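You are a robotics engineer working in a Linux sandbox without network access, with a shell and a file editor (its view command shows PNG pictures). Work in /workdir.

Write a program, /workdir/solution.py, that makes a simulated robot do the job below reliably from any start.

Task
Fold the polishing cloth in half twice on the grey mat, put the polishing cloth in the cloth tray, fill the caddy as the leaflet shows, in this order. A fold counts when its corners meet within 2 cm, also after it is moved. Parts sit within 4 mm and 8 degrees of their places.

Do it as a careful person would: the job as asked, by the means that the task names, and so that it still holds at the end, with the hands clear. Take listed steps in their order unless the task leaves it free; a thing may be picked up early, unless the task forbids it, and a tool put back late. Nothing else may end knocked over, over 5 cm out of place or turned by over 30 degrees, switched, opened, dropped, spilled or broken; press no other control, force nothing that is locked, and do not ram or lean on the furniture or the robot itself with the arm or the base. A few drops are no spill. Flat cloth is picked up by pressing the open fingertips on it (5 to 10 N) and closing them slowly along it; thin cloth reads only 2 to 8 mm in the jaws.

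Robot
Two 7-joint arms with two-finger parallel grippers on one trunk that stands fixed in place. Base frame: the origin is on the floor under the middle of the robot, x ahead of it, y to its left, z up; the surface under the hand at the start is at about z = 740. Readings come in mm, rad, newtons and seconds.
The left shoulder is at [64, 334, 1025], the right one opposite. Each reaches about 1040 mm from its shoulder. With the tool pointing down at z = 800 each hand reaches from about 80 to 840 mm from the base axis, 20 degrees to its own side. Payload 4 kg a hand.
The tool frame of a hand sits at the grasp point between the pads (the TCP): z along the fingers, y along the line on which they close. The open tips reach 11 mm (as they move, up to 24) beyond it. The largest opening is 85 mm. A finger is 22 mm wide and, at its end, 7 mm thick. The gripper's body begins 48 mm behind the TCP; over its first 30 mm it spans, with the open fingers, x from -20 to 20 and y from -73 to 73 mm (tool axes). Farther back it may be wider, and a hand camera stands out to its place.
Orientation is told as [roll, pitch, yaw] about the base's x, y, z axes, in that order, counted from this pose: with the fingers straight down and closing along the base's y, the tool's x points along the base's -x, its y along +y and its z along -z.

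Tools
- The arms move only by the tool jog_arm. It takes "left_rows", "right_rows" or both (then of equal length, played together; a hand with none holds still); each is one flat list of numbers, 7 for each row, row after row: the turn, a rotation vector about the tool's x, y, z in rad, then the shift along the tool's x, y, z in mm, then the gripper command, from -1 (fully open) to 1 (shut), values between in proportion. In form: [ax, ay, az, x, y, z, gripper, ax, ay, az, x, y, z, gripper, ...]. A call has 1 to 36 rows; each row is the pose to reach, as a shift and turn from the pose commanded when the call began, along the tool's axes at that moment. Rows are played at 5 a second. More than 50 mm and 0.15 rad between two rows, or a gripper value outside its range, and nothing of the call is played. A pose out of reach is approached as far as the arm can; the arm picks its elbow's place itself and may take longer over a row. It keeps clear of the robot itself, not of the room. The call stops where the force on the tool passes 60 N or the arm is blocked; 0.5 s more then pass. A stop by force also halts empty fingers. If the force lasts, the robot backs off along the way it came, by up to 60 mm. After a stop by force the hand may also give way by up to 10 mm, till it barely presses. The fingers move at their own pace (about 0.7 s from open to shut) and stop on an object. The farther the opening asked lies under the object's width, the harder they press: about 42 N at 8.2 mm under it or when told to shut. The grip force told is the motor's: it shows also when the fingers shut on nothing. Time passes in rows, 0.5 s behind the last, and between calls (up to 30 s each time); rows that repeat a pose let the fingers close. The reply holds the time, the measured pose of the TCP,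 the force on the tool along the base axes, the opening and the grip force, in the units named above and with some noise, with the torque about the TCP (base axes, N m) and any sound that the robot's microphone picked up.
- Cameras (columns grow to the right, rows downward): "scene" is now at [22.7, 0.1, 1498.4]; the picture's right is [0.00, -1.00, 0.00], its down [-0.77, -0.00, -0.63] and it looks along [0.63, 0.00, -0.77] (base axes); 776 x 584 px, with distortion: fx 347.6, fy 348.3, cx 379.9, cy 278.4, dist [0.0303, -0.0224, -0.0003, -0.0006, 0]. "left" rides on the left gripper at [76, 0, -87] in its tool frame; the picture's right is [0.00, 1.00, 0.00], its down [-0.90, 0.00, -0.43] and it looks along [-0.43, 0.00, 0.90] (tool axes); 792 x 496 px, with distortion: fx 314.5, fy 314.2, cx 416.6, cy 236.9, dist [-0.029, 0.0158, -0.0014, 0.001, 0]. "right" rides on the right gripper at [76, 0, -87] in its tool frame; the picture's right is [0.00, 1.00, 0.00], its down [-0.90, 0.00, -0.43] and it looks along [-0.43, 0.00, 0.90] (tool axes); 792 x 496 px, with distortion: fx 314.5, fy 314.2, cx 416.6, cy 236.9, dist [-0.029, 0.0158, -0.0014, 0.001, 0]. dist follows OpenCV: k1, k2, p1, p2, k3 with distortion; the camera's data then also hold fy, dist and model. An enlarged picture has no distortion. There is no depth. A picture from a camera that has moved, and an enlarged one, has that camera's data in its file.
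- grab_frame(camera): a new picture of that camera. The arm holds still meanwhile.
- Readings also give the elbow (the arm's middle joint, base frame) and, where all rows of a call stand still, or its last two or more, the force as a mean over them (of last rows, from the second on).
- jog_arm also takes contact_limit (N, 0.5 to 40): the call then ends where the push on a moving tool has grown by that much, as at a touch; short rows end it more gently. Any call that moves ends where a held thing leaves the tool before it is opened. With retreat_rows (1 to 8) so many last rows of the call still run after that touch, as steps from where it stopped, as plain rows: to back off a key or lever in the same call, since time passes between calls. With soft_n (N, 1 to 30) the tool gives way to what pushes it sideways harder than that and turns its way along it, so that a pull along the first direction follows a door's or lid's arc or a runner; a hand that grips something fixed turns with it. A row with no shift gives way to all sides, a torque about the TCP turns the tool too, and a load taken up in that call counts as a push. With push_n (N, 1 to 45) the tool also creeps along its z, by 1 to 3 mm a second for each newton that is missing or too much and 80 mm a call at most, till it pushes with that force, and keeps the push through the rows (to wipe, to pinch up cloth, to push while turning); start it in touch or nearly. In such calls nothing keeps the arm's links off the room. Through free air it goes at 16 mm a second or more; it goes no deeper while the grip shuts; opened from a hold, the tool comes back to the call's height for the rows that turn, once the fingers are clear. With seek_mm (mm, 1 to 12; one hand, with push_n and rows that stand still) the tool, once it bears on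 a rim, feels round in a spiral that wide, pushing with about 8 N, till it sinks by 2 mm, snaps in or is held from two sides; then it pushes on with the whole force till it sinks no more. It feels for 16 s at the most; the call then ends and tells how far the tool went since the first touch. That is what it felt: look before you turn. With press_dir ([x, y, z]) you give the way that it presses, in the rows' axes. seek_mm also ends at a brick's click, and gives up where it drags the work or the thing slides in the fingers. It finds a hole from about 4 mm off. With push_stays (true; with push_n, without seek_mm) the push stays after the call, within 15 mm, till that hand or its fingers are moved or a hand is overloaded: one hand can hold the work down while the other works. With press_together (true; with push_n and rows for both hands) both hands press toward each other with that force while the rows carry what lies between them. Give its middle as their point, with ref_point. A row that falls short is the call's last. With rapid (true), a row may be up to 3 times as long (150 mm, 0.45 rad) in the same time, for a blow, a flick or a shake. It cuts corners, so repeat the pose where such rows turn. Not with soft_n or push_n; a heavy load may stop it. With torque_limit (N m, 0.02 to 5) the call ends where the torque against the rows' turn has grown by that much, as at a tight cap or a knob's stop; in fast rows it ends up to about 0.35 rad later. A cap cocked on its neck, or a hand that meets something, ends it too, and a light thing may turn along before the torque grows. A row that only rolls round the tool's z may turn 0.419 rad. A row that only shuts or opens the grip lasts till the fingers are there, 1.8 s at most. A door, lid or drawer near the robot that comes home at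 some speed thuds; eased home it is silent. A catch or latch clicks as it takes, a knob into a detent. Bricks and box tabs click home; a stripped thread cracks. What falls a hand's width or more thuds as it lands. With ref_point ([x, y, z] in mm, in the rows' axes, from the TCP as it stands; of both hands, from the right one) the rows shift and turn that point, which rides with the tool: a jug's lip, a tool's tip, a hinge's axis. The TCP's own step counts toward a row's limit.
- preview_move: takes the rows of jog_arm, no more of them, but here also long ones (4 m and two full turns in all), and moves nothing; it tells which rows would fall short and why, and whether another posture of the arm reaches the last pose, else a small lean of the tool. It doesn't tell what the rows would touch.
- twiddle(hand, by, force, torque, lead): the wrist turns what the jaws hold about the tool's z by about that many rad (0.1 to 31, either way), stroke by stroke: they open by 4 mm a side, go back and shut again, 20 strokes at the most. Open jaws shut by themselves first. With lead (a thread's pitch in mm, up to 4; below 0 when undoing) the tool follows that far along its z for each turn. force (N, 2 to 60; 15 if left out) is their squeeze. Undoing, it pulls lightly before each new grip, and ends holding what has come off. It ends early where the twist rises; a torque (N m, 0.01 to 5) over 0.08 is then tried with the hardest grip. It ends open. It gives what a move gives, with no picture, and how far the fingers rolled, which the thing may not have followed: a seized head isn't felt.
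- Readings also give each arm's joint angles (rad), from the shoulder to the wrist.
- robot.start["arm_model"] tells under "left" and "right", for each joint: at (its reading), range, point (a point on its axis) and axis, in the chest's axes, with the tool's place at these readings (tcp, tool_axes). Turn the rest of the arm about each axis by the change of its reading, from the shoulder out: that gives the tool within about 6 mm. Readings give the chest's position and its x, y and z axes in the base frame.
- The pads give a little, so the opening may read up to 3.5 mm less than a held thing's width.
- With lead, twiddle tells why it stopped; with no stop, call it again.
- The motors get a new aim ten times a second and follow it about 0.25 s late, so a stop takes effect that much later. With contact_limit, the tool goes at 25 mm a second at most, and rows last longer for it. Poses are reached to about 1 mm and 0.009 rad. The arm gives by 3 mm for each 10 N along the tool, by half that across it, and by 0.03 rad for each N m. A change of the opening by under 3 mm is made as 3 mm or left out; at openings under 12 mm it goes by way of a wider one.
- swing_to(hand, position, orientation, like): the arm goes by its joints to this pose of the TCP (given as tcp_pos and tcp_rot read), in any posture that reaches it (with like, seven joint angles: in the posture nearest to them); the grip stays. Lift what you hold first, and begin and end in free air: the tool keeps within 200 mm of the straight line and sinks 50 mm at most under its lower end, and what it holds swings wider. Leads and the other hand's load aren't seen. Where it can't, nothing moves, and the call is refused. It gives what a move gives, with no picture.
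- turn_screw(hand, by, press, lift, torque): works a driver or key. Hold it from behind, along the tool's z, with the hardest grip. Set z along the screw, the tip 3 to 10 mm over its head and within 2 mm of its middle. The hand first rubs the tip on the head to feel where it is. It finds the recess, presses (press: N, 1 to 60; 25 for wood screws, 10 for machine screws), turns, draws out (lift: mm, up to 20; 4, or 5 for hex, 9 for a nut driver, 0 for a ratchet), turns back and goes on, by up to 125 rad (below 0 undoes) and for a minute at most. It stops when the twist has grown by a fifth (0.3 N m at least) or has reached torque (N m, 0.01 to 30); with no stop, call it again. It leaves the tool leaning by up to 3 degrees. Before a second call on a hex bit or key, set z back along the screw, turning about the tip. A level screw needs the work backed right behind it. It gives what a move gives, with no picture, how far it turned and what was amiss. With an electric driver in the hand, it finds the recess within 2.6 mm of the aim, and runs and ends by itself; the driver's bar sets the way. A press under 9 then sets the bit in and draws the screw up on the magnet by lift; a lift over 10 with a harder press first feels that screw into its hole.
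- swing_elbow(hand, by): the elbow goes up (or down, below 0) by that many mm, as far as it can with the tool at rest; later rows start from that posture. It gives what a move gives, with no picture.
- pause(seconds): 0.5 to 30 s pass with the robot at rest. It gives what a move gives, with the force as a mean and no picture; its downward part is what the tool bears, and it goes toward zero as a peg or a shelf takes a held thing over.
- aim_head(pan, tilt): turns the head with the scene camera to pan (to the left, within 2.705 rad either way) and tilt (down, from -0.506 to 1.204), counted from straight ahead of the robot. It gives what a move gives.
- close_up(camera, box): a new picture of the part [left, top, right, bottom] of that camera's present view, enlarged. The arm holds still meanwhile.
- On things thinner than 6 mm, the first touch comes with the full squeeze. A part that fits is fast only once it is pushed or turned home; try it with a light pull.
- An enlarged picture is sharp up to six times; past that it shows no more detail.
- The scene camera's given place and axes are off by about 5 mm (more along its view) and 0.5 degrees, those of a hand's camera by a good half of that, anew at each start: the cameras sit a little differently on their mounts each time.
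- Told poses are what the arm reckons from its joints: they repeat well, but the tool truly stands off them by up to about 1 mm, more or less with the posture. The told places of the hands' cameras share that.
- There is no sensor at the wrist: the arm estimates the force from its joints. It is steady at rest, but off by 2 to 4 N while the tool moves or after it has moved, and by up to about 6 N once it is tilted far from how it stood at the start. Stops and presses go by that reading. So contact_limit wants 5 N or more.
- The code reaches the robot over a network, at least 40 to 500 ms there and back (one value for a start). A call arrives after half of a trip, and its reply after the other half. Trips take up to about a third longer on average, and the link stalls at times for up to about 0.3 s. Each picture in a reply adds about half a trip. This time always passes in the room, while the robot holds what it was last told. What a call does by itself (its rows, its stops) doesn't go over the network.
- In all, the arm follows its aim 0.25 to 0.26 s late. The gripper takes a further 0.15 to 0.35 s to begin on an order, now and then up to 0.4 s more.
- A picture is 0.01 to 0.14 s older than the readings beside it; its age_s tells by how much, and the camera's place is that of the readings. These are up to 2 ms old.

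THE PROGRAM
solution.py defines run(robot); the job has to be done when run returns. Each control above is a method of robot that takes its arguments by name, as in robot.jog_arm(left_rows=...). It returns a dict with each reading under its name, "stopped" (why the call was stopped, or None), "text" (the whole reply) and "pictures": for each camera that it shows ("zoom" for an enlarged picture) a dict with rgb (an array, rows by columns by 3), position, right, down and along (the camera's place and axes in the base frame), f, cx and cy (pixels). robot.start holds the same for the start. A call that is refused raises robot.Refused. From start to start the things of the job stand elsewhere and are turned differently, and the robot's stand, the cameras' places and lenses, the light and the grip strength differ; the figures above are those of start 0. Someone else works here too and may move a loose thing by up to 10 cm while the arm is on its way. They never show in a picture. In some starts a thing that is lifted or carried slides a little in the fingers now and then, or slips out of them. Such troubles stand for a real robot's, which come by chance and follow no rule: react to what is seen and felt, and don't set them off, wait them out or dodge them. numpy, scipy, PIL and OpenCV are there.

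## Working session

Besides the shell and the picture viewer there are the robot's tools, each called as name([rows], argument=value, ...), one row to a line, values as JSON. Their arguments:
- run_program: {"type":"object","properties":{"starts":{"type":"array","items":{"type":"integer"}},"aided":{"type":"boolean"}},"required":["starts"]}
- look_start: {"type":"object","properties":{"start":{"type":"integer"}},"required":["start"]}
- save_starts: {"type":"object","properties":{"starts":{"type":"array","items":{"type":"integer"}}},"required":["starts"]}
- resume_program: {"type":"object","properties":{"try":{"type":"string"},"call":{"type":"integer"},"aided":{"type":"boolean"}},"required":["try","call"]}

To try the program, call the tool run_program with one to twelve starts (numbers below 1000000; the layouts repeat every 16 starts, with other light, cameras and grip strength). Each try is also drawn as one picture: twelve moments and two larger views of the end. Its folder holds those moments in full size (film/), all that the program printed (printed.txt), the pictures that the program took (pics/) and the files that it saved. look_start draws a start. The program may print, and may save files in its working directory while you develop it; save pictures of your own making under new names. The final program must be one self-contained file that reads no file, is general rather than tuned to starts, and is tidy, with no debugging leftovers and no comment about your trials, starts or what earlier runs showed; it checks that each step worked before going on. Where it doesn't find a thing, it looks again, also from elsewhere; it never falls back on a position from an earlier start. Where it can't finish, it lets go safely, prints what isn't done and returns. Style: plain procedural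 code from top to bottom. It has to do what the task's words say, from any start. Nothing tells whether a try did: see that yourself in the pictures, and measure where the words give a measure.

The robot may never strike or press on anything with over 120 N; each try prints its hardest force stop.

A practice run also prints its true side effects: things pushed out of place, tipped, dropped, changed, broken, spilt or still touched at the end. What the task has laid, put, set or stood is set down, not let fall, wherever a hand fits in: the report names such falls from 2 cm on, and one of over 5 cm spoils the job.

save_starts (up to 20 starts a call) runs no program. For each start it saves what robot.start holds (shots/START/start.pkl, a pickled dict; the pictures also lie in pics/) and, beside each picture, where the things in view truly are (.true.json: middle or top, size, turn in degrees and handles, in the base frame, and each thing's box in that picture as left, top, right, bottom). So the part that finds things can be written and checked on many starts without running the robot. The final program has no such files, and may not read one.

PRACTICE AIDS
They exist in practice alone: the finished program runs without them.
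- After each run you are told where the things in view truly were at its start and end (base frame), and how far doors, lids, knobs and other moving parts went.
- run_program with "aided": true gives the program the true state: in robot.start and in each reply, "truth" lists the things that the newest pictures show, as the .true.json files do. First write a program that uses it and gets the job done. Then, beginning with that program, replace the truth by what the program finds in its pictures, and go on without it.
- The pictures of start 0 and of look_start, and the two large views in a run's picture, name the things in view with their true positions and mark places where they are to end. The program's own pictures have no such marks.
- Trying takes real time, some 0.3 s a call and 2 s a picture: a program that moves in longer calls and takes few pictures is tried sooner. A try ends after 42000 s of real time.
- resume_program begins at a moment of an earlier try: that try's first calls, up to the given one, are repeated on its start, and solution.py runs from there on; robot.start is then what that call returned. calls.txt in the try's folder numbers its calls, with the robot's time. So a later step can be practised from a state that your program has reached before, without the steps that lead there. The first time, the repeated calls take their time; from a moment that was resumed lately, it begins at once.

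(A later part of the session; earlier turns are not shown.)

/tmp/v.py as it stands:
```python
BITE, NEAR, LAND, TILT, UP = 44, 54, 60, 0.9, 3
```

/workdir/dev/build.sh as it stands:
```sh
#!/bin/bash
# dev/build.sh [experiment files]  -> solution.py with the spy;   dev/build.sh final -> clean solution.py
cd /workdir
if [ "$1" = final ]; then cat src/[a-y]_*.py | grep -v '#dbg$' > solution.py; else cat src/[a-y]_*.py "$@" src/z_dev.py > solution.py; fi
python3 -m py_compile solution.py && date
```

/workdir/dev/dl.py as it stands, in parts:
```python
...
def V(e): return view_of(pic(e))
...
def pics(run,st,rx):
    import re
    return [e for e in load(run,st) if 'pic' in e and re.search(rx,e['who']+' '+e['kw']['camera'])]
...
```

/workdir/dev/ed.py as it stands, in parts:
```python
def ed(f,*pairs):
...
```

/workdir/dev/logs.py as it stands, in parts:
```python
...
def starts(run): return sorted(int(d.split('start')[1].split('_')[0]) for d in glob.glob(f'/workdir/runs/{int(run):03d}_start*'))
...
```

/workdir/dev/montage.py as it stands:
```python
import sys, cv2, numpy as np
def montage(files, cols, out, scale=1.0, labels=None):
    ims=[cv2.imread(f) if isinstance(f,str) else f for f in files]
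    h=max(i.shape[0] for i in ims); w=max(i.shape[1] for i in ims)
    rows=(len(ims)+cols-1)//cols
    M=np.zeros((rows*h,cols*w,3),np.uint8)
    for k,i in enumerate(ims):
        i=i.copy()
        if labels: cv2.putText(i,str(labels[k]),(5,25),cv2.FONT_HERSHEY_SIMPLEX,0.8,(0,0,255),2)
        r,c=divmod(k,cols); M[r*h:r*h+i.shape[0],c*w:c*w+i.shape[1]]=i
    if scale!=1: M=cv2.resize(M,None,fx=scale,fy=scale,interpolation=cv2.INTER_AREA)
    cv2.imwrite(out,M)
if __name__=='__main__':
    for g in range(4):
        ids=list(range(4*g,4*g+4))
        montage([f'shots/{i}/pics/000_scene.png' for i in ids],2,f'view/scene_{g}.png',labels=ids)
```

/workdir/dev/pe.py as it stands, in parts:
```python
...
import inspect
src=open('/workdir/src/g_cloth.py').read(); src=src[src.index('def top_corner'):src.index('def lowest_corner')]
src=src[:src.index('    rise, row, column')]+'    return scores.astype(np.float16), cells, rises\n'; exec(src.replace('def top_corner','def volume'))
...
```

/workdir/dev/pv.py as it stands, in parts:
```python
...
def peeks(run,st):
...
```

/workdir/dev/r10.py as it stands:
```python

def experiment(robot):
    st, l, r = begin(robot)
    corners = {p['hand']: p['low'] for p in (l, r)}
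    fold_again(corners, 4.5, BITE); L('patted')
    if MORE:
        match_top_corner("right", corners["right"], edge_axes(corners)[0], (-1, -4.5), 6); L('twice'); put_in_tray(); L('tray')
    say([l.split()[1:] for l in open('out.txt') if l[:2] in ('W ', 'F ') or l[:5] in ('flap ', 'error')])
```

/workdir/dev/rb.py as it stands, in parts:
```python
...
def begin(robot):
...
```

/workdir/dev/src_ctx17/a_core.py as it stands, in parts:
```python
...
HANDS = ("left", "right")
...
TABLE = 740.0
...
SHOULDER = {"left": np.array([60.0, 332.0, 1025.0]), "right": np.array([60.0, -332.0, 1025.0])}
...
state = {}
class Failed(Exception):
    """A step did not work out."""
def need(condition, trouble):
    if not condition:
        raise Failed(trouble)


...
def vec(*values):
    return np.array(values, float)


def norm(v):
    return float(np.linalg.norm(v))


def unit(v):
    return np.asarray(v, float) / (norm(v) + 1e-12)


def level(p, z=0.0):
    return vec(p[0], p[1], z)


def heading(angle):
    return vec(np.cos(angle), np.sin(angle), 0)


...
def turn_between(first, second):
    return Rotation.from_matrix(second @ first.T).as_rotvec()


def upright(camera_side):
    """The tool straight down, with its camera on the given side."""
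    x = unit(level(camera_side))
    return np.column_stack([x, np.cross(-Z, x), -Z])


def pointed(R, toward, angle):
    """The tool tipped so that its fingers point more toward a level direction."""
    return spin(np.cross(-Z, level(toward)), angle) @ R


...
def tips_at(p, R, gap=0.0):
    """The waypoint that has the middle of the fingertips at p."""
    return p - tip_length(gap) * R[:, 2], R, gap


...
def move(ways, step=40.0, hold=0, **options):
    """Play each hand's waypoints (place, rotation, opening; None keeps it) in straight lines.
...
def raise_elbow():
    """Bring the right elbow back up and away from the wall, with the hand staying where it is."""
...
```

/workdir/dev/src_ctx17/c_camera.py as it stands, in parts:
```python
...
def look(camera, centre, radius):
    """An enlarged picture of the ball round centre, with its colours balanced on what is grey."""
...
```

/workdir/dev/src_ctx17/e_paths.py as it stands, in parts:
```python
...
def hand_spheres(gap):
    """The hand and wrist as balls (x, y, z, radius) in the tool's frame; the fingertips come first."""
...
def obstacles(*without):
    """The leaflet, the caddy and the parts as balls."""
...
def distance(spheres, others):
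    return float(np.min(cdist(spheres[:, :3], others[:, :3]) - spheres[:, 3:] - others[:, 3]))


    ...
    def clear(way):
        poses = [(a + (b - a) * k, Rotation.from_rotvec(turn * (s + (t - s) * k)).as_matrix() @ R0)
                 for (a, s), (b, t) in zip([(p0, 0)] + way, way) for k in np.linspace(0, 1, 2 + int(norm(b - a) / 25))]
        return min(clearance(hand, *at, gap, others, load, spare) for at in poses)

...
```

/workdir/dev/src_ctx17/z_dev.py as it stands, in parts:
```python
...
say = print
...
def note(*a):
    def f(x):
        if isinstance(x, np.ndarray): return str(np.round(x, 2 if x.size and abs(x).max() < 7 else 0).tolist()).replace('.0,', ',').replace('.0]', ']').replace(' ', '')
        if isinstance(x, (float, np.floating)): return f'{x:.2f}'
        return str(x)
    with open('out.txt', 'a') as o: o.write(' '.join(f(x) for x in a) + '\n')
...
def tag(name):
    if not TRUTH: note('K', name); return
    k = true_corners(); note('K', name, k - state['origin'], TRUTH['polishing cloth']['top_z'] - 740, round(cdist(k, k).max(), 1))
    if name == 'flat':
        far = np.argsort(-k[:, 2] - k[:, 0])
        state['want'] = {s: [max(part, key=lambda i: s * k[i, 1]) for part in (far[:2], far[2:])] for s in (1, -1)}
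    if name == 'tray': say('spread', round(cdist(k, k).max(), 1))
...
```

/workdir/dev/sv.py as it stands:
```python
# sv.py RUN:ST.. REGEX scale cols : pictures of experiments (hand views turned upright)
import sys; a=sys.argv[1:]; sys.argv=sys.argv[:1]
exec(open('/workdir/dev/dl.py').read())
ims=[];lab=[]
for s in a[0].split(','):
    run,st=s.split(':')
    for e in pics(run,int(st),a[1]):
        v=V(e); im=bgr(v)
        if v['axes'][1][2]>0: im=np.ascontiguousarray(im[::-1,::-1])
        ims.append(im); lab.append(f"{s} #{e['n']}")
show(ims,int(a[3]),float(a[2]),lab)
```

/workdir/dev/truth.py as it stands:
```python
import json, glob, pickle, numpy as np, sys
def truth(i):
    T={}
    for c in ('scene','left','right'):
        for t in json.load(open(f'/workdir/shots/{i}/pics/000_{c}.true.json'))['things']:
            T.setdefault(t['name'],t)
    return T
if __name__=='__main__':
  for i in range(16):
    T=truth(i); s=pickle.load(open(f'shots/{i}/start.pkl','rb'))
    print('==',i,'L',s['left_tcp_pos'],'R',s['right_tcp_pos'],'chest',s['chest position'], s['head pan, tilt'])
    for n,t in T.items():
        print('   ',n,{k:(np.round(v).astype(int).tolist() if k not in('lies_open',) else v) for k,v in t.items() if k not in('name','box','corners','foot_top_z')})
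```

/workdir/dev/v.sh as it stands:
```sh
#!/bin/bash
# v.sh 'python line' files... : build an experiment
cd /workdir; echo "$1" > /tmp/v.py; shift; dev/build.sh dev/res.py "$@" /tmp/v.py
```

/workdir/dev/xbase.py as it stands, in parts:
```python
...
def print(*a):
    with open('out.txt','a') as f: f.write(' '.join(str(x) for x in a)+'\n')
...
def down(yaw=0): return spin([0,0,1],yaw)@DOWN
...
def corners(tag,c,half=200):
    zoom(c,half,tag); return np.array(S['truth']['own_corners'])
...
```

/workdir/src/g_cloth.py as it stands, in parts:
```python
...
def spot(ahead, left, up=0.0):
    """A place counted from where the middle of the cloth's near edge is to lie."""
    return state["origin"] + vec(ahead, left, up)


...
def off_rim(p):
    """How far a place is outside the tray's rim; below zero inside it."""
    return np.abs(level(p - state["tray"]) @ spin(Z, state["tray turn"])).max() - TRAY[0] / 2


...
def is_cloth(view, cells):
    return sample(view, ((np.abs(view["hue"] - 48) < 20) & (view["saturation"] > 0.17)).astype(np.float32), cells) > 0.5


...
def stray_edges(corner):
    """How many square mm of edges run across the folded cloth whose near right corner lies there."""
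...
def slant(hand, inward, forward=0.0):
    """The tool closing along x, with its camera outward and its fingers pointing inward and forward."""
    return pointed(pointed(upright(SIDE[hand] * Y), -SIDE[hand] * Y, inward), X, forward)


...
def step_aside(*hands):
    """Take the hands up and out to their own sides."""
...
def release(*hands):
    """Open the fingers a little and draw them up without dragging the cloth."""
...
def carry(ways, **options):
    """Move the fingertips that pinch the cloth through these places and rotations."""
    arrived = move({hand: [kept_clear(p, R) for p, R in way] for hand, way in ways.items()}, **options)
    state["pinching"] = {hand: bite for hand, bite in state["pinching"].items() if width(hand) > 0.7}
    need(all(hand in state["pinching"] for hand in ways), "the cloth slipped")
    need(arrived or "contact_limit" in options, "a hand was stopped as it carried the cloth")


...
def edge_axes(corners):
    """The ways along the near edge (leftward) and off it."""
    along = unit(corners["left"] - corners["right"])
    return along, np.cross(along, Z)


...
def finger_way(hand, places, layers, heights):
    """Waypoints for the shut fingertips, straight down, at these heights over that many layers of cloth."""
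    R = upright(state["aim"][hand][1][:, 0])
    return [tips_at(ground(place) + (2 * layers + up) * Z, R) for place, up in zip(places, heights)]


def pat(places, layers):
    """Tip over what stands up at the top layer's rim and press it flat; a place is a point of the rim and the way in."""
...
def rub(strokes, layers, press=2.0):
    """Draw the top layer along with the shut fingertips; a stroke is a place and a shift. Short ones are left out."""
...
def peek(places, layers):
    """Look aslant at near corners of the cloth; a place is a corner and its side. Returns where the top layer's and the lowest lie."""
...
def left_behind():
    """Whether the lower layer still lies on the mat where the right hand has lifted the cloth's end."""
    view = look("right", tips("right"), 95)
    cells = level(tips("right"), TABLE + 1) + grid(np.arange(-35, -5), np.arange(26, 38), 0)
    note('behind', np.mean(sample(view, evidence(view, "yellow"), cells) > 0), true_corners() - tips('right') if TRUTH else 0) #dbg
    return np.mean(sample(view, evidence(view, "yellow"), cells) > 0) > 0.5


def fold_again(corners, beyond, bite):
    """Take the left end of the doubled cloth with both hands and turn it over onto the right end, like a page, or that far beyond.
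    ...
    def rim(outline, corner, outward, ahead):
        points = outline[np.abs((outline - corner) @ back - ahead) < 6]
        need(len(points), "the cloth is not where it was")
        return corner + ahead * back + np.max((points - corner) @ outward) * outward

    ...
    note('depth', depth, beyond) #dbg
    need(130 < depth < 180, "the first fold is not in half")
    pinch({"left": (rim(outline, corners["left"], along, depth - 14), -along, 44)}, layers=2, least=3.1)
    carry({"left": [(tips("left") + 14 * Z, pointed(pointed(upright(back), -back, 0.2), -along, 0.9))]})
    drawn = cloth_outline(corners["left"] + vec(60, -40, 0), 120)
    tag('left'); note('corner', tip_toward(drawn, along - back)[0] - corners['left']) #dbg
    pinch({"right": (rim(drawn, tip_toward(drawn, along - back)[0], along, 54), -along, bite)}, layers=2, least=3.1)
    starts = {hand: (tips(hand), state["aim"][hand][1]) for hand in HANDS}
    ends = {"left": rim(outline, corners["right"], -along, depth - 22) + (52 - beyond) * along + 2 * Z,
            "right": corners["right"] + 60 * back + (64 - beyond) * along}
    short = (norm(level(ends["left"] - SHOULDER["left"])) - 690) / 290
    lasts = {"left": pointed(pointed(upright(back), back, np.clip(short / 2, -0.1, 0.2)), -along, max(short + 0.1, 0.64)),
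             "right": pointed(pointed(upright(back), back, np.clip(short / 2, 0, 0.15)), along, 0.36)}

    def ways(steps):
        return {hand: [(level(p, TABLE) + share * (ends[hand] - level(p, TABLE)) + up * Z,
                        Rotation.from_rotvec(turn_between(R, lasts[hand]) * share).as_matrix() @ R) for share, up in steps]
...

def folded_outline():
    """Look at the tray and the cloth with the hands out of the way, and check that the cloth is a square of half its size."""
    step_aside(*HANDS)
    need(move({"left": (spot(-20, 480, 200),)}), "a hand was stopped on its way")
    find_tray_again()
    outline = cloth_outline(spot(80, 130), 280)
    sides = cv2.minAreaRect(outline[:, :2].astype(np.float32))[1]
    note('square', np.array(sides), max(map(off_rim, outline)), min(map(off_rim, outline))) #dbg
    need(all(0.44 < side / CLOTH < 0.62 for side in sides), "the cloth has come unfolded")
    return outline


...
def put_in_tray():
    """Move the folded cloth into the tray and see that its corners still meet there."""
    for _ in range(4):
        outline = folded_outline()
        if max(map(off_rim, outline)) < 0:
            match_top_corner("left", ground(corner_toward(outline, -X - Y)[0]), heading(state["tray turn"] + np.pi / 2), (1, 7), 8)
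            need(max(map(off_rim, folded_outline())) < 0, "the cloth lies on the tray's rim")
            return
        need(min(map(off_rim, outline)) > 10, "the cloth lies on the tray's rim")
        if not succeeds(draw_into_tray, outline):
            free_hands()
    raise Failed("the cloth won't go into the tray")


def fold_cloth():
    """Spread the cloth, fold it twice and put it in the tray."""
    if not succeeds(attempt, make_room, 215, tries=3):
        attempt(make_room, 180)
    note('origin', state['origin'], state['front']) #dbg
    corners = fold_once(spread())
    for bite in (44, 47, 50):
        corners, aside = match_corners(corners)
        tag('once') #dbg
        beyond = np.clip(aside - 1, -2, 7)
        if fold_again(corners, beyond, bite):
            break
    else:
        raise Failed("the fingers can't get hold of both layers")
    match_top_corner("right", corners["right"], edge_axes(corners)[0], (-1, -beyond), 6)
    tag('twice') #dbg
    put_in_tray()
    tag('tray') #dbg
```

View /workdir/view/a.png

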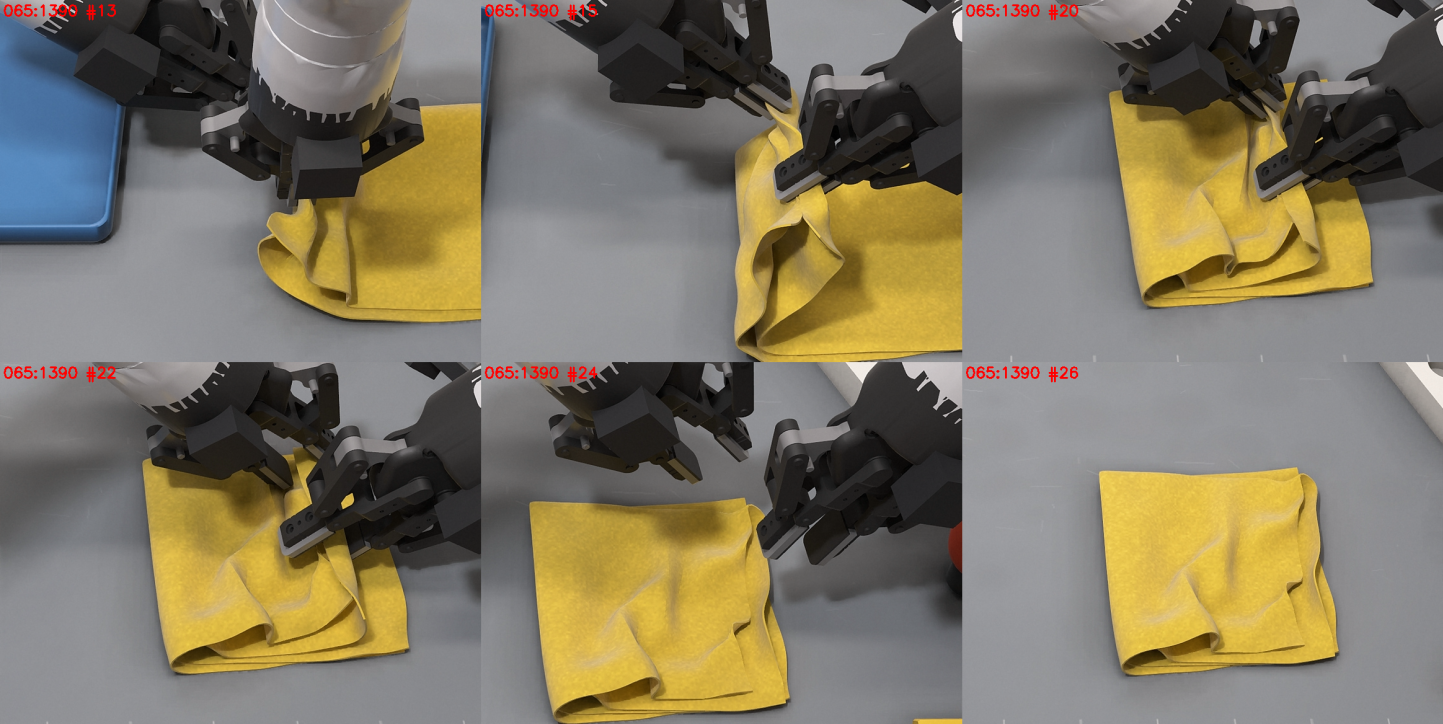

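```bash
cd /workdir; for s in 1397 1400 1404; do echo $s; grep -E 'iron<' runs/064_start$s/out.txt | head -9 | sed 's/jog_a iron<fold_again<fold_cloth//; s/e\[[^]]*\] j[0-9.]*//g' | cut -c1-200; done; for s in 1392 1393 1395 1402 1403 1405 1406 1407; do grep -E 'iron<' runs/064_start$s/out.txt | sed -n '2p;4p' | sed 's/jog_a iron<fold_again<fold_cloth//; s/e\[[^]]*\] j[0-9.]*//g' | tr '\n' ' '; echo; done; python3 dev/sv.py 064:1397,064:1405,064:1400 stray 0.5 4
```

```text
1397
#125 [289 2055]  |l [471.1,-43.0,789.5] F[0,-1,0] w0.0  |r [488.4,-156.8,813.5] F[0,0,1] w0.0  
#126 [291 2064]  |l [471.3,-44.2,766.9] F[1,-1,4] w0.0  
#127 [292 2076]  |r [484.2,-121.0,794.0] F[0,-3,6] w0.0  
#128 [296 2110]  |r [493.7,-182.0,801.8] F[0,-1,0] w0.0  
#129 [297 2120]  |r [532.4,-132.0,791.6] F[0,-1,1] w0.0  
#130 [301 2156]  |r [572.2,-180.8,802.4] F[0,0,0] w0.0  
#131 [302 2176]  |r [465.2,-121.9,791.6] F[0,0,1] w0.0  
#132 [306 2224]  |r [457.8,-183.4,801.8] F[0,-1,-1] w0.0  
#133 [308 2229]  |l [470.1,-43.2,809.2] F[0,-1,-1] w0.0  
1400
#160 [299 2089]  |l [398.4,-97.4,789.2] F[2,1,1] w0.0  |r [407.4,-211.0,813.2] F[1,-1,2] w0.0  
#161 [300 2099]  |l [398.2,-97.7,765.8] F[0,0,7] w0.0  
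#162 [301 2107]  |r [405.2,-176.2,792.8] F[0,0,5] w0.0  
#163 [305 2138]  |r [412.5,-237.0,803.1] F[0,1,2] w0.0  
#164 [306 2147]  |r [453.0,-188.4,792.0] F[0,1,1] w0.0  
#165 [309 2183]  |r [491.1,-237.9,801.8] F[0,-1,2] w0.0  
#166 [311 2206]  |r [386.1,-176.2,792.8] F[0,0,2] w0.0  
#167 [314 2259]  |r [376.8,-237.7,802.1] F[-1,-1,2] w0.0  
#168 [316 2274]  |l [397.9,-97.1,809.1] F[0,-1,0] w0.0  
1404
#94 [218 1983]  |l [477.0,-39.4,790.5] F[1,1,-1] w0.0  |r [489.0,-148.2,813.2] F[-1,0,0] w0.0  
#95 [220 1994]  |l [479.1,-39.8,766.2] F[3,1,2] w0.0  
#96 [221 2006]  |r [486.3,-114.0,794.4] F[-1,-4,7] w0.0  
#97 [225 2043]  |r [493.2,-174.7,801.5] F[-1,-2,-2] w0.0  
#98 [226 2056]  |r [533.9,-126.4,791.1] F[-2,-1,0] w0.0  
#99 [230 2091]  |r [571.5,-176.0,802.1] F[1,-2,-1] w0.0  
#100 [232 2108]  |r [467.3,-113.5,794.5] F[-1,-4,8] w0.0  
#101 [236 2157]  |r [457.5,-175.4,801.8] F[-1,-2,-1] w0.0  
#102 [238 2176]  |l [477.7,-39.2,810.1] F[0,0,-2] w0.0  
#125 [247 2021]  |l [494.8,-49.4,769.6] F[1,-1,12] w0.0   #127 [252 2058]  |r [516.3,-187.7,802.7] F[-1,0,0] w0.0   
#150 [278 2004]  |l [416.3,-48.0,765.9] F[-1,1,5] w0.0   #152 [283 2046]  |r [433.2,-187.2,802.9] F[1,-1,-1] w0.0   
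#173 [360 2659]  |l [482.2,-37.7,766.3] F[-3,-2,5] w0.0   #175 [364 2737]  |r [505.9,-172.2,802.9] F[1,-2,-2] w0.0   
#121 [218 1848]  |l [426.2,-47.3,765.9] F[-1,0,8] w0.0   #123 [222 1977]  |r [440.9,-186.4,802.5] F[1,-1,0] w0.0   
#101 [208 1783]  |l [486.7,-99.2,766.9] F[-1,2,6] w0.0   #103 [213 1901]  |r [510.7,-238.3,802.6] F[0,-1,-1] w0.0   
#140 [243 2023]  |l [443.7,-151.7,768.1] F[0,1,3] w0.0   #142 [247 2058]  |r [466.3,-285.9,802.7] F[0,0,0] w0.0   
#155 [401 3605]  |l [433.1,-93.5,766.4] F[-2,1,4] w0.0   #157 [406 3684]  |r [446.2,-231.6,802.1] F[0,-1,1] w0.0   
#156 [374 2465]  |l [419.8,-53.9,766.1] F[0,-1,4] w0.0   #158 [379 2561]  |r [432.1,-191.2,802.5] F[0,-2,-4] w0.0   
```

View /workdir/view/a.png

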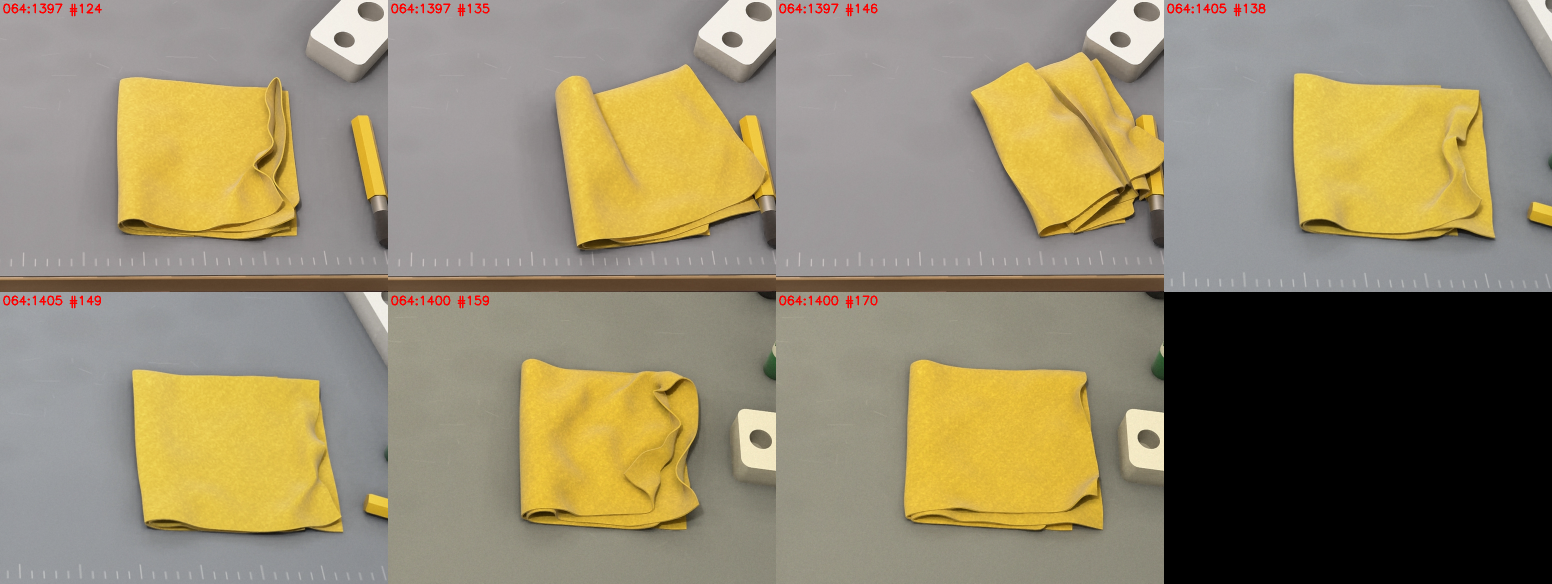

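```bash
cd /workdir; cat > dev/cr.py <<'EOF'
# cr.py RUN.. : crease 2 position (head picture after the wipe) against where L2 lies
import sys; a=sys.argv[1:]; sys.argv=sys.argv[:1]
exec(open('/workdir/dev/pv.py').read())
import pickle
for run in a:
  for st in starts(run):
    S=[s for s in peeks(run,st) if s['k'] is not None]
    B=[s for s in S if s['layers']==4 and s['hand']=='right']
    if not B: continue
    b=B[0]; l=[s for s in S if s['layers']==2 and s['side']==1 and s['n']<b['n']][-1]; r=[s for s in S if s['layers']==2 and s['side']==-1 and s['n']<b['n']][-1]
    L=[r['want'][1],r['want'][0],l['want'][0],l['want'][1]]; k0=l['k'][L]; k=b['k'][L]
    along=unit(level(k0[3]-k0[0])); back=np.cross(along,Z); out=[]
    for e in [e for e in pics(run,st,'stray') if l['n']<e['n']<b['n']]:
        v=V(e); c=level(k0[0],746)
        ys=np.arange(100,200,0.5); row=[]
        for x in (25,45,100):
            m=is_cloth(v,(c+x*back+np.outer(ys,along))[None])[0]; row.append(ys[m].max() if m.any() else 0)
        out.append(row)
    if not out: continue
    l2,l3=((k0[i]-k0[0])@along for i in (2,3))
    print(run,st,'L2,L3 before',round(l2),round(l3),'crease',np.round(out[0]),np.round(out[-1]),'pred',round(2*np.mean(out[0][:2])-l2),round(2*np.mean(out[-1][:2])-l2),'L2',np.round(k[2]-k[0]),'L3',np.round(k[3]-k[0]))
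EOF
python3 dev/cr.py 064 042
```

```text
Traceback (most recent call last):
  File "/workdir/dev/cr.py", line 17, in <module>
    m=is_cloth(v,(c+x*back+np.outer(ys,along))[None])[0]; row.append(ys[m].max() if m.any() else 0)
      ~~~~~~~~^^^^^^^^^^^^^^^^^^^^^^^^^^^^^^^^^^^^^^^
  File "<string>", line 1156, in is_cloth
KeyError: 'hue'
```

```bash
cd /workdir; cat dev/dl.py | head -50; cat dev/pv.py | head -30; sed -n 1,60p src/c_camera.py
```

```text
import sys,importlib; sys.path.insert(0,'/workdir'); sys.path.insert(0,'/workdir/dev')
import glob
exec(''.join(open(f).read() for f in sorted(glob.glob('/workdir/src/[a-y]_*.py'))),globals())
from logs import load,starts,pic,tr
from montage import montage
from truth import truth
def note(*a): print(*[np.round(x,2) if isinstance(x,(float,np.ndarray)) else x for x in a])
def V(e): return view_of(pic(e))
def bgr(v): return np.ascontiguousarray(v['rgb'][...,::-1])
def show(ims,cols=3,scale=1,lab=None): montage(ims,cols,'/workdir/view/a.png',scale,lab)
def VV(e):
    v=V(e); f=e.get('fix',{}).get(e['kw']['camera'])
    return develop(corrected(v,f) if f is not None else v)
def pics(run,st,rx):
    import re
    return [e for e in load(run,st) if 'pic' in e and re.search(rx,e['who']+' '+e['kw']['camera'])]
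def over(v,name,foot,axis,im=None,col=(255,0,255)):
    im=bgr(v).copy() if im is None else im
    for sh,pr in PARTS[name]['shape']:
        cv2.polylines(im,[cv2.convexHull((project(v,foot+rings(pr)@axes_along(axis).T)*16).astype(np.int32))],True,col,1,cv2.LINE_AA,4)
    return im
def world(st):
    T=truth(st%16); m=vec(*T['grey mat']['top']); state.update(front=m[0]-345,wall=m[1]-458,seated=set(),tried=[],parts={})
    state['leaflet']=vec(m[0]+120,m[1]+35,740),vec(m[0]+120,m[1]-365,740); state['cameras']={'scene':{'place':vec(23,0,1498)}}
    return T
# pv.py RUN ST:N,ST:N.. | all  [filter expr] : peek pictures with truth (dots) and estimates (crosses)
exec(open('/workdir/dev/dl.py').read())
import pickle
def peeks(run,st):
    out=[]; L={e['n']:e for e in load(run,st) if 'pic' in e}
    try: f=open(f'/workdir/runs/{run}_start{st}/peeks.pkl','rb')
    except FileNotFoundError: return []
    while True:
        try: s=pickle.load(f)
        except EOFError: break
        P=[L[n] for n in sorted(L) if n<=s['n'] and L[n]['kw'].get('camera')==s['hand']][-2:]
        s.update(st=st,run=run,pics=[(g['pic'],g['fix'][s['hand']]) for g in P]); out.append(s)
    return out
def views_of(s): return [develop(corrected(view_of(dict(p,rgb=cv2.imdecode(p['rgb'],1))),f)) for p,f in s['pics']]
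def draw(s,v,r=45):
    im=bgr(v).copy(); px=lambda p: tuple(int(x) for x in project(v,p))
    for i,k in enumerate(s['k']): cv2.circle(im,px(k),4,(0,0,255) if i==s['want'][0] else (255,0,0) if i==s['want'][1] else (0,160,0),-1)
    cv2.drawMarker(im,px(s['top']),(0,0,255),1,18,2); cv2.drawMarker(im,px(s['low']),(255,0,0),1,18,2)
    return im[:,100:692]
if __name__=='__main__' and len(sys.argv)>2:
    run=sys.argv[1]; S=[]
    if sys.argv[2]=='all': S=[s for st in starts(run) for s in peeks(run,st) if eval(sys.argv[3])]
    else:
        for a in sys.argv[2].split(','):
            st,n=a.split(':'); S+=[s for s in peeks(run,int(st)) if s['n']==int(n.rstrip('lr')) and (n[-1].isdigit() or s['hand'][0]==n[-1])]
    show([draw(s,v) for s in S for v in views_of(s)],cols=4,scale=0.62,lab=[f"{s['st']}:{s['n']}{s['hand'][0]}" for s in S for _ in (0,1)])


# ---------------------------------------------------------------- cameras

def view_of(picture):
    return {"place": np.array(picture["position"], float), "f": picture["f"], "rgb": picture["rgb"],
            "axes": np.array([picture["right"], picture["down"], picture["along"]], float),
            "centre": vec(picture["cx"], picture["cy"])}


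def project(view, points):
    d = (points - view["place"]) @ view["axes"].T
    return view["centre"] + view["f"] * d[..., :2] / np.maximum(d[..., 2:], 10)


def unproject(view, pixels, z):
    """Where the rays through these pixels meet the level z."""
    d = (np.asarray(pixels, float) - view["centre"]) / view["f"]
    rays = d @ view["axes"][:2] + view["axes"][2]
    return view["place"] + rays * (z - view["place"][2]) / np.minimum(rays[..., 2:], -1e-3)


def sample(view, image, points):
    pixels = project(view, points).astype(np.float32)
    return cv2.remap(image, pixels[..., 0], pixels[..., 1], cv2.INTER_LINEAR, borderMode=cv2.BORDER_REPLICATE)


def grid(xs, ys, z):
    return np.stack(np.broadcast_arrays(xs[:, None], ys[None, :], z), axis=-1)


def corrected(view, fix):
    """The view with its camera shifted and turned (in its own axes) to where it truly sits."""
    return dict(view, place=view["place"] + fix[:3] @ view["axes"],
                axes=Rotation.from_rotvec(fix[3:]).as_matrix() @ view["axes"])


def look(camera, centre, radius):
    """An enlarged picture of the ball round centre, with its colours balanced on what is grey."""
    whole = state["cameras"][camera]
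    if camera != "scene":
        p, R = pose(camera)
        whole = dict(whole, place=p + R @ whole["place"], axes=whole["axes"] @ R.T)
    size = vec(*whole["rgb"].shape[1::-1])
    reach = radius * whole["f"] / max((centre - whole["place"]) @ whole["axes"][2], 1)
    half = size / 2 * np.clip(2 * reach / size[1], 1 / 6, 1)
    middle = np.clip(project(whole, centre), half, size - half)
    box = [int(v) for v in (*(middle - half), *(middle + half))]
    picture = state["robot"].close_up(camera=camera, box=box)["pictures"]["zoom"]
    return develop(corrected(view_of(picture), state["fix"][camera]))


def develop(view):
    rgb = cv2.GaussianBlur(view["rgb"].astype(np.float32) + 4, (0, 0), 0.8)
    few = rgb[::6, ::6].reshape(-1, 3)
    grey = few[(few.min(axis=1) > 0.72 * few.max(axis=1)) & (few.min(axis=1) > 70)]
    rgb /= np.median(grey, axis=0) if len(grey) > 50 else 150
    hue, saturation, value = cv2.split(cv2.cvtColor(rgb, cv2.COLOR_RGB2HSV))
    return dict(view, hue=hue, saturation=saturation, value=value, tone=np.log(rgb.min(axis=2)))
```

```bash
cd /workdir; sed -i 's/v=V(e); c=level/v=VV(e); c=level/' dev/cr.py; python3 dev/cr.py 064 042
```

```text
064 1392 L2,L3 before 308 313 crease [143. 142. 138.] [147. 146. 142.] pred -24 -16 L2 [-1. -8.  3.] L3 [  6. -16.  23.]
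064 1393 L2,L3 before 310 316 crease [156. 156. 154.] [159. 158. 154.] pred 3 8 L2 [-6.  3. 13.] L3 [74. 79.  5.]
064 1395 L2,L3 before 312 312 crease [154. 154. 152.] [155. 155. 152.] pred -4 -2 L2 [-3.  5. 18.] L3 [26. 26. 34.]
064 1397 L2,L3 before 307 315 crease [148. 147. 145.] [0 0 0] pred -12 -307 L2 [ 20. -17.   1.] L3 [ 52. -40.  35.]
064 1400 L2,L3 before 306 314 crease [144. 144. 141.] [148. 146. 140.] pred -18 -12 L2 [  0. -26.   1.] L3 [ 22. -21.  19.]
064 1402 L2,L3 before 305 315 crease [152. 151. 147.] [154. 154. 148.] pred -2 3 L2 [-8.  2.  5.] L3 [37. 24. 30.]
064 1403 L2,L3 before 306 313 crease [150. 148. 143.] [150. 149. 146.] pred -8 -7 L2 [-5.  3. 19.] L3 [18. -5. 12.]
064 1404 L2,L3 before 307 311 crease [140. 139. 136.] [140. 138. 137.] pred -27 -28 L2 [-11. -14.  10.] L3 [ -4. -18.  21.]
064 1405 L2,L3 before 309 310 crease [134. 133. 128.] [128. 128. 123.] pred -42 -54 L2 [ -4. -35.   1.] L3 [  4. -33.  11.]
064 1406 L2,L3 before 307 315 crease [157. 156. 152.] [157. 156. 152.] pred 6 6 L2 [2. 0. 5.] L3 [-4. 10. 14.]
064 1407 L2,L3 before 307 314 crease [148. 148. 146.] [150. 151. 148.] pred -12 -6 L2 [-7.  1.  8.] L3 [-2. -5. 15.]
```

```bash
cd /workdir; sed -n 1,62p src/e_paths.py; cat > /tmp/cl.py <<'EOF'
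import sys; sys.argv=sys.argv[:1]
exec(open('/workdir/dev/dl.py').read())
import pickle
for run in ('064','042'):
  for st in starts(run):
    P=pics(run,st,'left_behind')
    if not P: continue
    state.clear(); state.update(pickle.loads(P[0]['state'])); o=state['origin']; out=[]
    for lean in (0,0.25):
      for tilt in (0.5,0.7,0.9):
        R=pointed(pointed(upright(X),X,lean),Y,tilt); w=tips_at(spot(55,-102,20),R); own=hand_spheres(0); own[:,:3]=w[0]+own[:,:3]@R.T
        out.append(round(distance(own[8:],obstacles())))
    print(st,out,{n[:4]:(f-o)[:2].round().astype(int).tolist() for n,(f,a) in state['parts'].items() if a[2]>0.9},(state['caddy'][0]-o)[:2].round())
EOF
python3 /tmp/cl.py
```

```text
# ---------------------------------------------------------------- keeping clear

def hand_spheres(gap):
    """The hand and wrist as balls (x, y, z, radius) in the tool's frame; the fingertips come first."""
    reach, half = tip_length(gap), gap / 2
    pairs = [(5, half + 3.5, reach - 6, 6), (-5, half + 3.5, reach - 6, 6), (0, half + 5, reach - 22, 12),
             (0, half + 14, reach - 45, 16), (0, 31 + half / 2, -62, 21), (0, 14, -68, 20), (58, 28, -168, 30)]
    single = [(0, 0, -118, 40), (0, 0, -160, 46), (0, 0, -205, 46), (0, 0, -255, 48), (80, 0, -98, 30), (55, 0, -130, 26)]
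    return np.array([(x, side * y, z, r) for x, y, z, r in pairs for side in (1, -1)] + single)


def part_spheres(name, foot, axis):
    heights, radii = np.array([ring for _, profile in PARTS[name]["shape"] for ring in profile]).T
    along = np.linspace(8, heights[-1] - 6, 9)
    return np.column_stack([foot + along[:, None] * axis, np.interp(along, heights, radii) + 1])


def caddy_spheres(middle, angle):
    points = np.array([(x, y, -14) for x in np.linspace(-88, 88, 11) for y in (-15, 0, 15)])
    return np.column_stack([middle + points @ spin(Z, angle).T, np.full(len(points), 16)])


def hole(name):
    """The middle of the floor of the part's hole."""
    middle, angle = state["caddy"]
    return middle + PARTS[name]["hole"][0] * heading(angle) - HOLE_DEPTH * Z


def obstacles(*without):
    """The leaflet, the caddy and the parts as balls."""
    left, right = state["leaflet"]
    back = np.cross(unit(left - right), Z)
    spheres = [[(*(left + (right - left) * k + (17 + 0.5 * z) * back + z * Z), 18)
                for k in np.linspace(0.035, 0.965, 14) for z in range(15, 260, 30)]]
    if "caddy" not in without:
        spheres.append(caddy_spheres(*state["caddy"]))
    spheres += [part_spheres(name, *place) for name, place in state["parts"].items() if name not in without]
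    spheres += [part_spheres(name, hole(name), Z) for name in state["seated"] if name not in without]
    return np.vstack(spheres)


def distance(spheres, others):
    return float(np.min(cdist(spheres[:, :3], others[:, :3]) - spheres[:, 3:] - others[:, 3]))


def elbow_room(hand, p, R):
    """How far the elbow keeps from the wall, toward which it drifts when the wrist is nearly straight."""
    angles, elbow, _ = posture(hand, p, R)
    return elbow[1] - state["wall"] - 58 - 200 * max(0.62 - angles[5], 0)


def clearance(hand, p, R, gap, others, load=None, spare=0.08):
    """How far the arm and its load keep from the room; far below zero where it can't reach."""
    _, elbow, room = posture(hand, p, R)
    if room < spare:
        return -100 + 100 * room
    own = hand_spheres(gap) if load is None else np.vstack([hand_spheres(gap), load])
    own[:, :3] = p + own[:, :3] @ R.T
    arm = np.column_stack([np.linspace(p - WRIST_TO_TCP * R[:, 2], elbow, 4), np.full(4, 58)])
    above = np.min(own[6:20, 2] - own[6:20, 3]) - TABLE
1392 [78, 61, 46, 73, 56, 40] {'clea': [453, -423], 'dust': [164, -439], 'swab': [90, -377]} [ 227. -219.]
1393 [64, 46, 29, 62, 44, 26] {'clea': [319, -311], 'dust': [-64, -300], 'swab': [107, -343]} [ 179. -306.]
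1395 [62, 44, 27, 61, 44, 27] {'dust': [416, -415], 'swab': [262, -353], 'clea': [96, -352]} [ 226. -270.]
1397 [64, 46, 29, 63, 46, 30] {'clea': [145, -407], 'dust': [329, -383], 'swab': [15, -360]} [ 234. -282.]
1400 [48, 30, 9, 46, 29, 12] {'clea': [112, -449], 'dust': [242, -284], 'swab': [147, -269]} [  46. -311.]
1402 [82, 57, 30, 69, 37, 4] {'clea': [134, -388], 'dust': [337, -439], 'swab': [-9, -269]} [ 218. -294.]
1403 [85, 68, 53, 87, 70, 56] {'clea': [-3, -406], 'dust': [207, -392], 'swab': [118, -427]} [ 223. -287.]
1404 [88, 68, 48, 109, 90, 71] {'clea': [363, -321], 'dust': [190, -373], 'swab': [19, -432]} [ 253. -182.]
1405 [67, 39, 5, 65, 37, 3] {'clea': [252, -423], 'dust': [81, -422], 'swab': [71, -270]} [ 214. -308.]
1406 [53, 15, -12, 61, 26, 4] {'clea': [181, -435], 'dust': [100, -286], 'swab': [57, -428]} [ 263. -266.]
1407 [63, 45, 27, 62, 44, 28] {'swab': [257, -385], 'clea': [-7, -374], 'dust': [149, -410]} [ 200. -294.]
1377 [65, 48, 31, 64, 47, 26] {'clea': [317, -309], 'dust': [-63, -299], 'swab': [107, -343]} [ 177. -305.]
1378 [61, 23, -14, 61, 40, 14] {'dust': [97, -392], 'clea': [112, -291], 'swab': [-52, -271]} [ 228. -348.]
1379 [63, 45, 28, 62, 45, 28] {'dust': [415, -417], 'swab': [262, -355], 'clea': [94, -372]} [ 226. -272.]
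1380 [71, 55, 42, 68, 51, 36] {'clea': [297, -311], 'dust': [200, -315], 'swab': [6, -432]} [ 120. -328.]
1381 [64, 46, 29, 64, 46, 30] {'clea': [146, -406], 'dust': [329, -381], 'swab': [17, -360]} [ 232. -283.]
1382 [72, 55, 40, 75, 59, 46] {'clea': [341, -402], 'dust': [73, -388], 'swab': [290, -352]} [ 149. -282.]
1383 [69, 34, 2, 65, 25, -14] {'dust': [169, -403], 'clea': [74, -292], 'swab': [11, -272]} [ 224. -235.]
1384 [45, 26, 9, 43, 25, 8] {'clea': [110, -454], 'dust': [244, -289], 'swab': [147, -310]} [  43. -305.]
1385 [51, 34, 8, 57, 38, 4] {'dust': [281, -337], 'clea': [213, -292], 'swab': [28, -270]} [ 115. -304.]
1387 [87, 70, 55, 89, 72, 58] {'clea': [-4, -408], 'dust': [207, -396], 'swab': [118, -430]} [ 223. -290.]
1388 [97, 77, 55, 117, 96, 75] {'clea': [365, -318], 'dust': [193, -372], 'swab': [23, -431]} [ 255. -199.]
1390 [59, 22, -6, 66, 30, 6] {'clea': [180, -443], 'dust': [99, -293], 'swab': [56, -435]} [ 264. -274.]
```

```bash
cd /workdir; cat > /tmp/hh.py <<'EOF'
import sys; sys.argv=sys.argv[:1]
exec(open('/workdir/dev/dl.py').read())
def S(p,R):
    w=tips_at(p,R); own=hand_spheres(0); own[:,:3]=w[0]+own[:,:3]@R.T; return own
for name,RL,pin in (('old',pointed(upright(X),-Y,0.55),vec(38,128,4)),('slant.5',slant('left',0.5),vec(38,128,5)),('slant.6',slant('left',0.6),vec(38,132,5))):
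  for rn,RR in (('back',upright(X)),('peek',upright(heading(-2.1)))):
    print(name,rn,[round(distance(S(pin,RL),S(vec(*p),RR))) for p in ((46,65,26),(28,65,26),(28,65,6),(28,80,6),(30,45,30))], 'low',(S(pin,RL)[-2:,2]-30).round())
for name,RL,pin in (('old',pointed(upright(X),-Y,0.64),vec(130,38,4)),('slant.6',slant('left',0.6),vec(130,38,5)),('slant.6b',pointed(slant('left',0.6),-X,0.15),vec(130,38,5))):
  for rn,RR in (('peek',upright(heading(-2.1))),('peek lean',pointed(upright(heading(-2.1)),X,0.25))):
    print(name,rn,[round(distance(S(pin,RL),S(vec(*p),RR))) for p in ((55,30,70),(55,30,6),(45,30,6))])
EOF
python3 /tmp/hh.py
```

```text
old back [12, 13, 9, -5, 32] low [ 78. 105.]
old peek [29, 36, 33, 21, 53] low [ 78. 105.]
slant.5 back [40, 39, 34, 20, 60] low [43. 83.]
slant.5 peek [47, 47, 44, 29, 67] low [43. 83.]
slant.6 back [52, 52, 42, 30, 72] low [30. 71.]
slant.6 peek [51, 52, 48, 34, 72] low [30. 71.]
old peek [42, 27, 35]
old peek lean [52, 44, 53]
slant.6 peek [39, 32, 37]
slant.6 peek lean [40, 41, 48]
slant.6b peek [46, 36, 40]
slant.6b peek lean [47, 46, 53]
```

```bash
cd /workdir; cat dev/ed.py; cat > /tmp/e1.py <<'EOF'
exec(open('/workdir/dev/ed.py').read())
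ed('g_cloth.py',
('    ends = {"left": rim(outline, corners["right"], -along, depth - 22)', 'def folded_outline():'),
'''    ends = {"left": rim(outline, corners["right"], -along, depth - 22) + (52 - beyond) * along,
            "right": corners["right"] + 58 * back + (60 - beyond) * along}
    short = (norm(level(ends["left"] - SHOULDER["left"])) - 690) / 290
    lasts = {"left": pointed(pointed(upright(back), back, np.clip(short / 2, -0.1, 0.2)), -along, max(short + 0.1, 0.64)),
             "right": pointed(upright(back), along, 0.9)}

    def ways(steps):
        return {hand: [(level(p, TABLE) + share * (ends[hand] - level(p, TABLE)) + up * Z,
                        Rotation.from_rotvec(turn_between(R, lasts[hand]) * min(1.6 * share, 1)).as_matrix() @ R) for share, up in steps]
                for hand, (p, R) in starts.items()}

    carry(ways([(0.1, 38)]), step=30, hold=1)
    if left_behind():
        carry(ways([(0, 14)]), step=12)
        release("right")
        step_aside("right")
        release("left")
        return False
    carry(ways(((0.3, 74), (0.5, 90))), step=30, hold=1)
    raise_elbow()
    carry(ways(((0.7, 77), (0.88, 47), (1, 20))), step=30, hold=1)
    note('W', *map(width, HANDS)); look("scene", spot(70, -70), 120); tag('down') #dbg
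    move({hand: (state["aim"][hand][0] + 3 * Z, None, 26) for hand in HANDS}, hold=1)
    state["pinching"].clear()
    wiped = {"left": (state["aim"]["left"][0] - 52 * along - 7 * Z,),
             "right": tips_at(ends["right"] - 58 * along + 14 * Z, pointed(upright(back), along, 0.36), 26)}
    move({hand: [wiped[hand], (wiped[hand][0] + vec(0, 40 * (hand == "left"), 60),)] for hand in HANDS}, step=15)
    stray_edges(corners["right"]); tag('wiped') #dbg
    for most in (100, 300):
        iron(corners["right"], along)
        if stray_edges(corners["right"]) < most:
            return True
    raise Failed("a layer of the cloth flipped over")


def hold_down(place):
    """Press the folded cloth to the mat there with the left hand's shut fingertips."""
    way = [tips_at(place + up * Z, slant("left", 0.5)) for up in (80, 30, 5)]
    need(move({"left": way[:2]}, step=48) and move({"left": way[2]}, step=8, hold=1), "a hand was stopped on its way to the cloth")
    note('pin', state['now']['left_wrist_force']) #dbg


def let_up():
    """Lift the left hand off the cloth that it held down."""
    move({"left": [(state["aim"]["left"][0] + shift,) for shift in (20 * Z, vec(0, 90, 90))]})


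def iron(corner, along):
    """Hold the folded cloth down and stroke its right edge open and flat."""
    back = np.cross(along, Z)
    pin = corner + 38 * back + 130 * along
    need(move({"right": tips_at(corner + 60 * back + 30 * along + 70 * Z, upright(back))}, step=48), "a hand was stopped on its way")
    hold_down(pin)
    for ahead, up in ((130, 1), (55, -2), (18, -2)):
        end = corner + ahead * back
        stroke = finger_way("right", end + np.outer((70, 70, 70, 4, 4), unit(pin - end)), 4, (40, 20, up, up, 30))
        need(move({"right": stroke[:2]}) and move({"right": stroke[2:]}, step=10), "a hand was stopped as it stroked the cloth")
    let_up()


def match_top_corner(hand, corner, along, goal, tolerance):
    """Rub the uppermost of the four corners till it lies about so far ahead and left of the lowest.

    A rub drags the layer below along too, so on the mat the slack is first taken up with the cloth held down.
    """
    back = np.cross(along, Z)
    diagonal = unit(along + back)
    for tries in range(6):
        top, lowest = peek({hand: (corner, -1)}, 4)[hand]
        if tries == 0 and off_rim(corner) < 0:
            corner = lowest
        error = corner + goal[0] * back + goal[1] * along - top
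        note('error', error) #dbg
        need(norm(error) < 60, "the second fold is far out")
        if norm(error) < tolerance + 1.5 * tries:
            return
        error -= tolerance / 3 * unit(error)
        inward, press = max(error @ along, 0) * along + max(error @ back, 0) * back, 2 + 0.6 * tries
        outward = error - inward
        rub({hand: (top + 100 * unit(inward) + 25 * diagonal, 1.2 * inward)}, 4, press)
        held = hand == "right" and tries == 0 and norm(outward) > 3.5
        if held:
            hold_down(corner + 50 * diagonal + 95 * outward / min(outward @ along, outward @ back))
        if error @ along < -10 and tries % 2:
            rub({hand: (top + 125 * back + 22 * along, (error @ along) * along)}, 4, press)
        else:
            rub({hand: (top + inward + 30 * diagonal, 1.1 * outward)}, 4, press)
        pat({hand: (corner, diagonal)}, 4)
        if held:
            let_up()
    raise Failed("the corners of the second fold won't meet")


''',
'heading(state["tray turn"] + np.pi / 2), (1, 7), 8)', 'heading(state["tray turn"] + np.pi / 2), (1, 4), 10)',
'edge_axes(corners)[0], (-1, -beyond), 6)', 'edge_axes(corners)[0], (-4, -6), 8)')
EOF
python3 /tmp/e1.py; python3 dev/undef.py; grep -n "def obstacles" -A3 src/e_paths.py | head -3; sed -i 's/(-1, -4.5), 6)/(-4, -6), 8)/' dev/r10.py; dev/v.sh "MORE, BITE = True, 44" dev/rb.py dev/r10.py
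```

```text
def ed(f,*pairs):
    p='/workdir/src/'+f; s=open(p).read()
    for a,b in zip(pairs[::2],pairs[1::2]):
        if isinstance(a,tuple):
            i=s.index(a[0]); j=s.index(a[1],i) if a[1] else len(s); s=s[:i]+b+s[j:]
        else:
            assert a in s, (f,a); s=s.replace(a,b)
    open(p,'w').write(s)
unused {'scoop', 'side_pose', 'L', 'sys', 'snap', 'run', 'K', 'LOG', 'experiment', 'variant'}
longest 260 lines 2076
31:def obstacles(*without):
32-    """The leaflet, the caddy and the parts as balls."""
33-    left, right = state["leaflet"]
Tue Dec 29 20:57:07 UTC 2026
```

```bash
cd /workdir; cat > dev/r10.py <<'EOF'

def experiment(robot):
    st, l, r = begin(robot)
    corners = {p['hand']: p['low'] for p in (l, r)}
    fold_again(corners, 4.5, BITE); L('ironed')
    if MORE:
        match_top_corner("right", corners["right"], edge_axes(corners)[0], GOAL, 8); L('twice')
    if MORE > 1:
        put_in_tray(); L('tray')
    say([l.split()[1:] for l in open('out.txt') if l[:2] in ('W ', 'F ') or l[:4] in ('flap', 'erro', 'pin ')])
EOF
dev/v.sh "MORE, BITE, GOAL = 1, 47, (-12, -6)" dev/rb.py dev/r10.py
```

```text
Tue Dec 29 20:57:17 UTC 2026
```

resume_program(try="042_start1390", call=89, aided=true)

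```text
start 1390: the program ran to its end; ended at 247 s after 39 calls; force stops 0; side effects: none; picture: runs/066_start1390/film.png
truly, at the start (base frame, mm): polishing cloth middle [563.0, -33.0, 759.0], its own corners [[649.0, -15.0, 743.0], [618.0, -108.0, 742.0], [484.0, -33.0, 741.0], [527.0, 87.0, 741.0]], 28% lying open; grey mat top [698.0, -85.0, 740.0], turned -90.0 degrees; tray top [568.0, 250.0, 744.0], turned -90.0 degrees; four-hole caddy middle [666.0, -343.0, 754.0], turned 112.0 degrees; cleaner bottle middle [579.0, -508.0, 796.0], turned 113.0 degrees; dust blower middle [503.0, -362.0, 804.0], turned 32.0 degrees; swab tube middle [458.0, -501.0, 782.0], turned 83.0 degrees; lens brush middle [427.0, -301.0, 748.0], turned 107.0 degrees; cloth tray middle [568.0, 250.0, 751.0], turned -90.0 degrees
truly, at the end (base frame, mm): polishing cloth middle [482.0, -156.0, 745.0], its own corners [[419.0, -235.0, 746.0], [415.0, -231.0, 746.0], [416.0, -227.0, 741.0], [412.0, -234.0, 757.0]], 26% lying open; grey mat top [698.0, -85.0, 740.0], turned -90.0 degrees; tray top [568.0, 250.0, 744.0], turned -90.0 degrees; four-hole caddy middle [666.0, -343.0, 754.0], turned 112.0 degrees; cleaner bottle middle [579.0, -508.0, 796.0], turned 113.0 degrees; dust blower middle [503.0, -362.0, 804.0], turned 32.0 degrees; swab tube middle [458.0, -501.0, 782.0], turned 83.0 degrees; lens brush middle [392.0, -363.0, 748.0], turned 90.0 degrees; cloth tray middle [568.0, 250.0, 751.0], turned -90.0 degrees; scrap tray middle [638.0, 480.0, 754.0], turned -90.0 degrees
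ironed [[-1, -4, 5], [3, -8, 5], [-4, -7, 16]] 17.9 K -5
twice [[-1, -4, 5], [3, -8, 5], [-4, -7, 16]] 17.9 K -5
[['8.90'], ['2', '7.20'], ['5.70'], ['2', '4.30'], ['4.70', '4.00'], ['17'], ['[-0.8,', '1.2,', '10.8]'], ['0'], ['[-4.9,-1.57,0]']]
```

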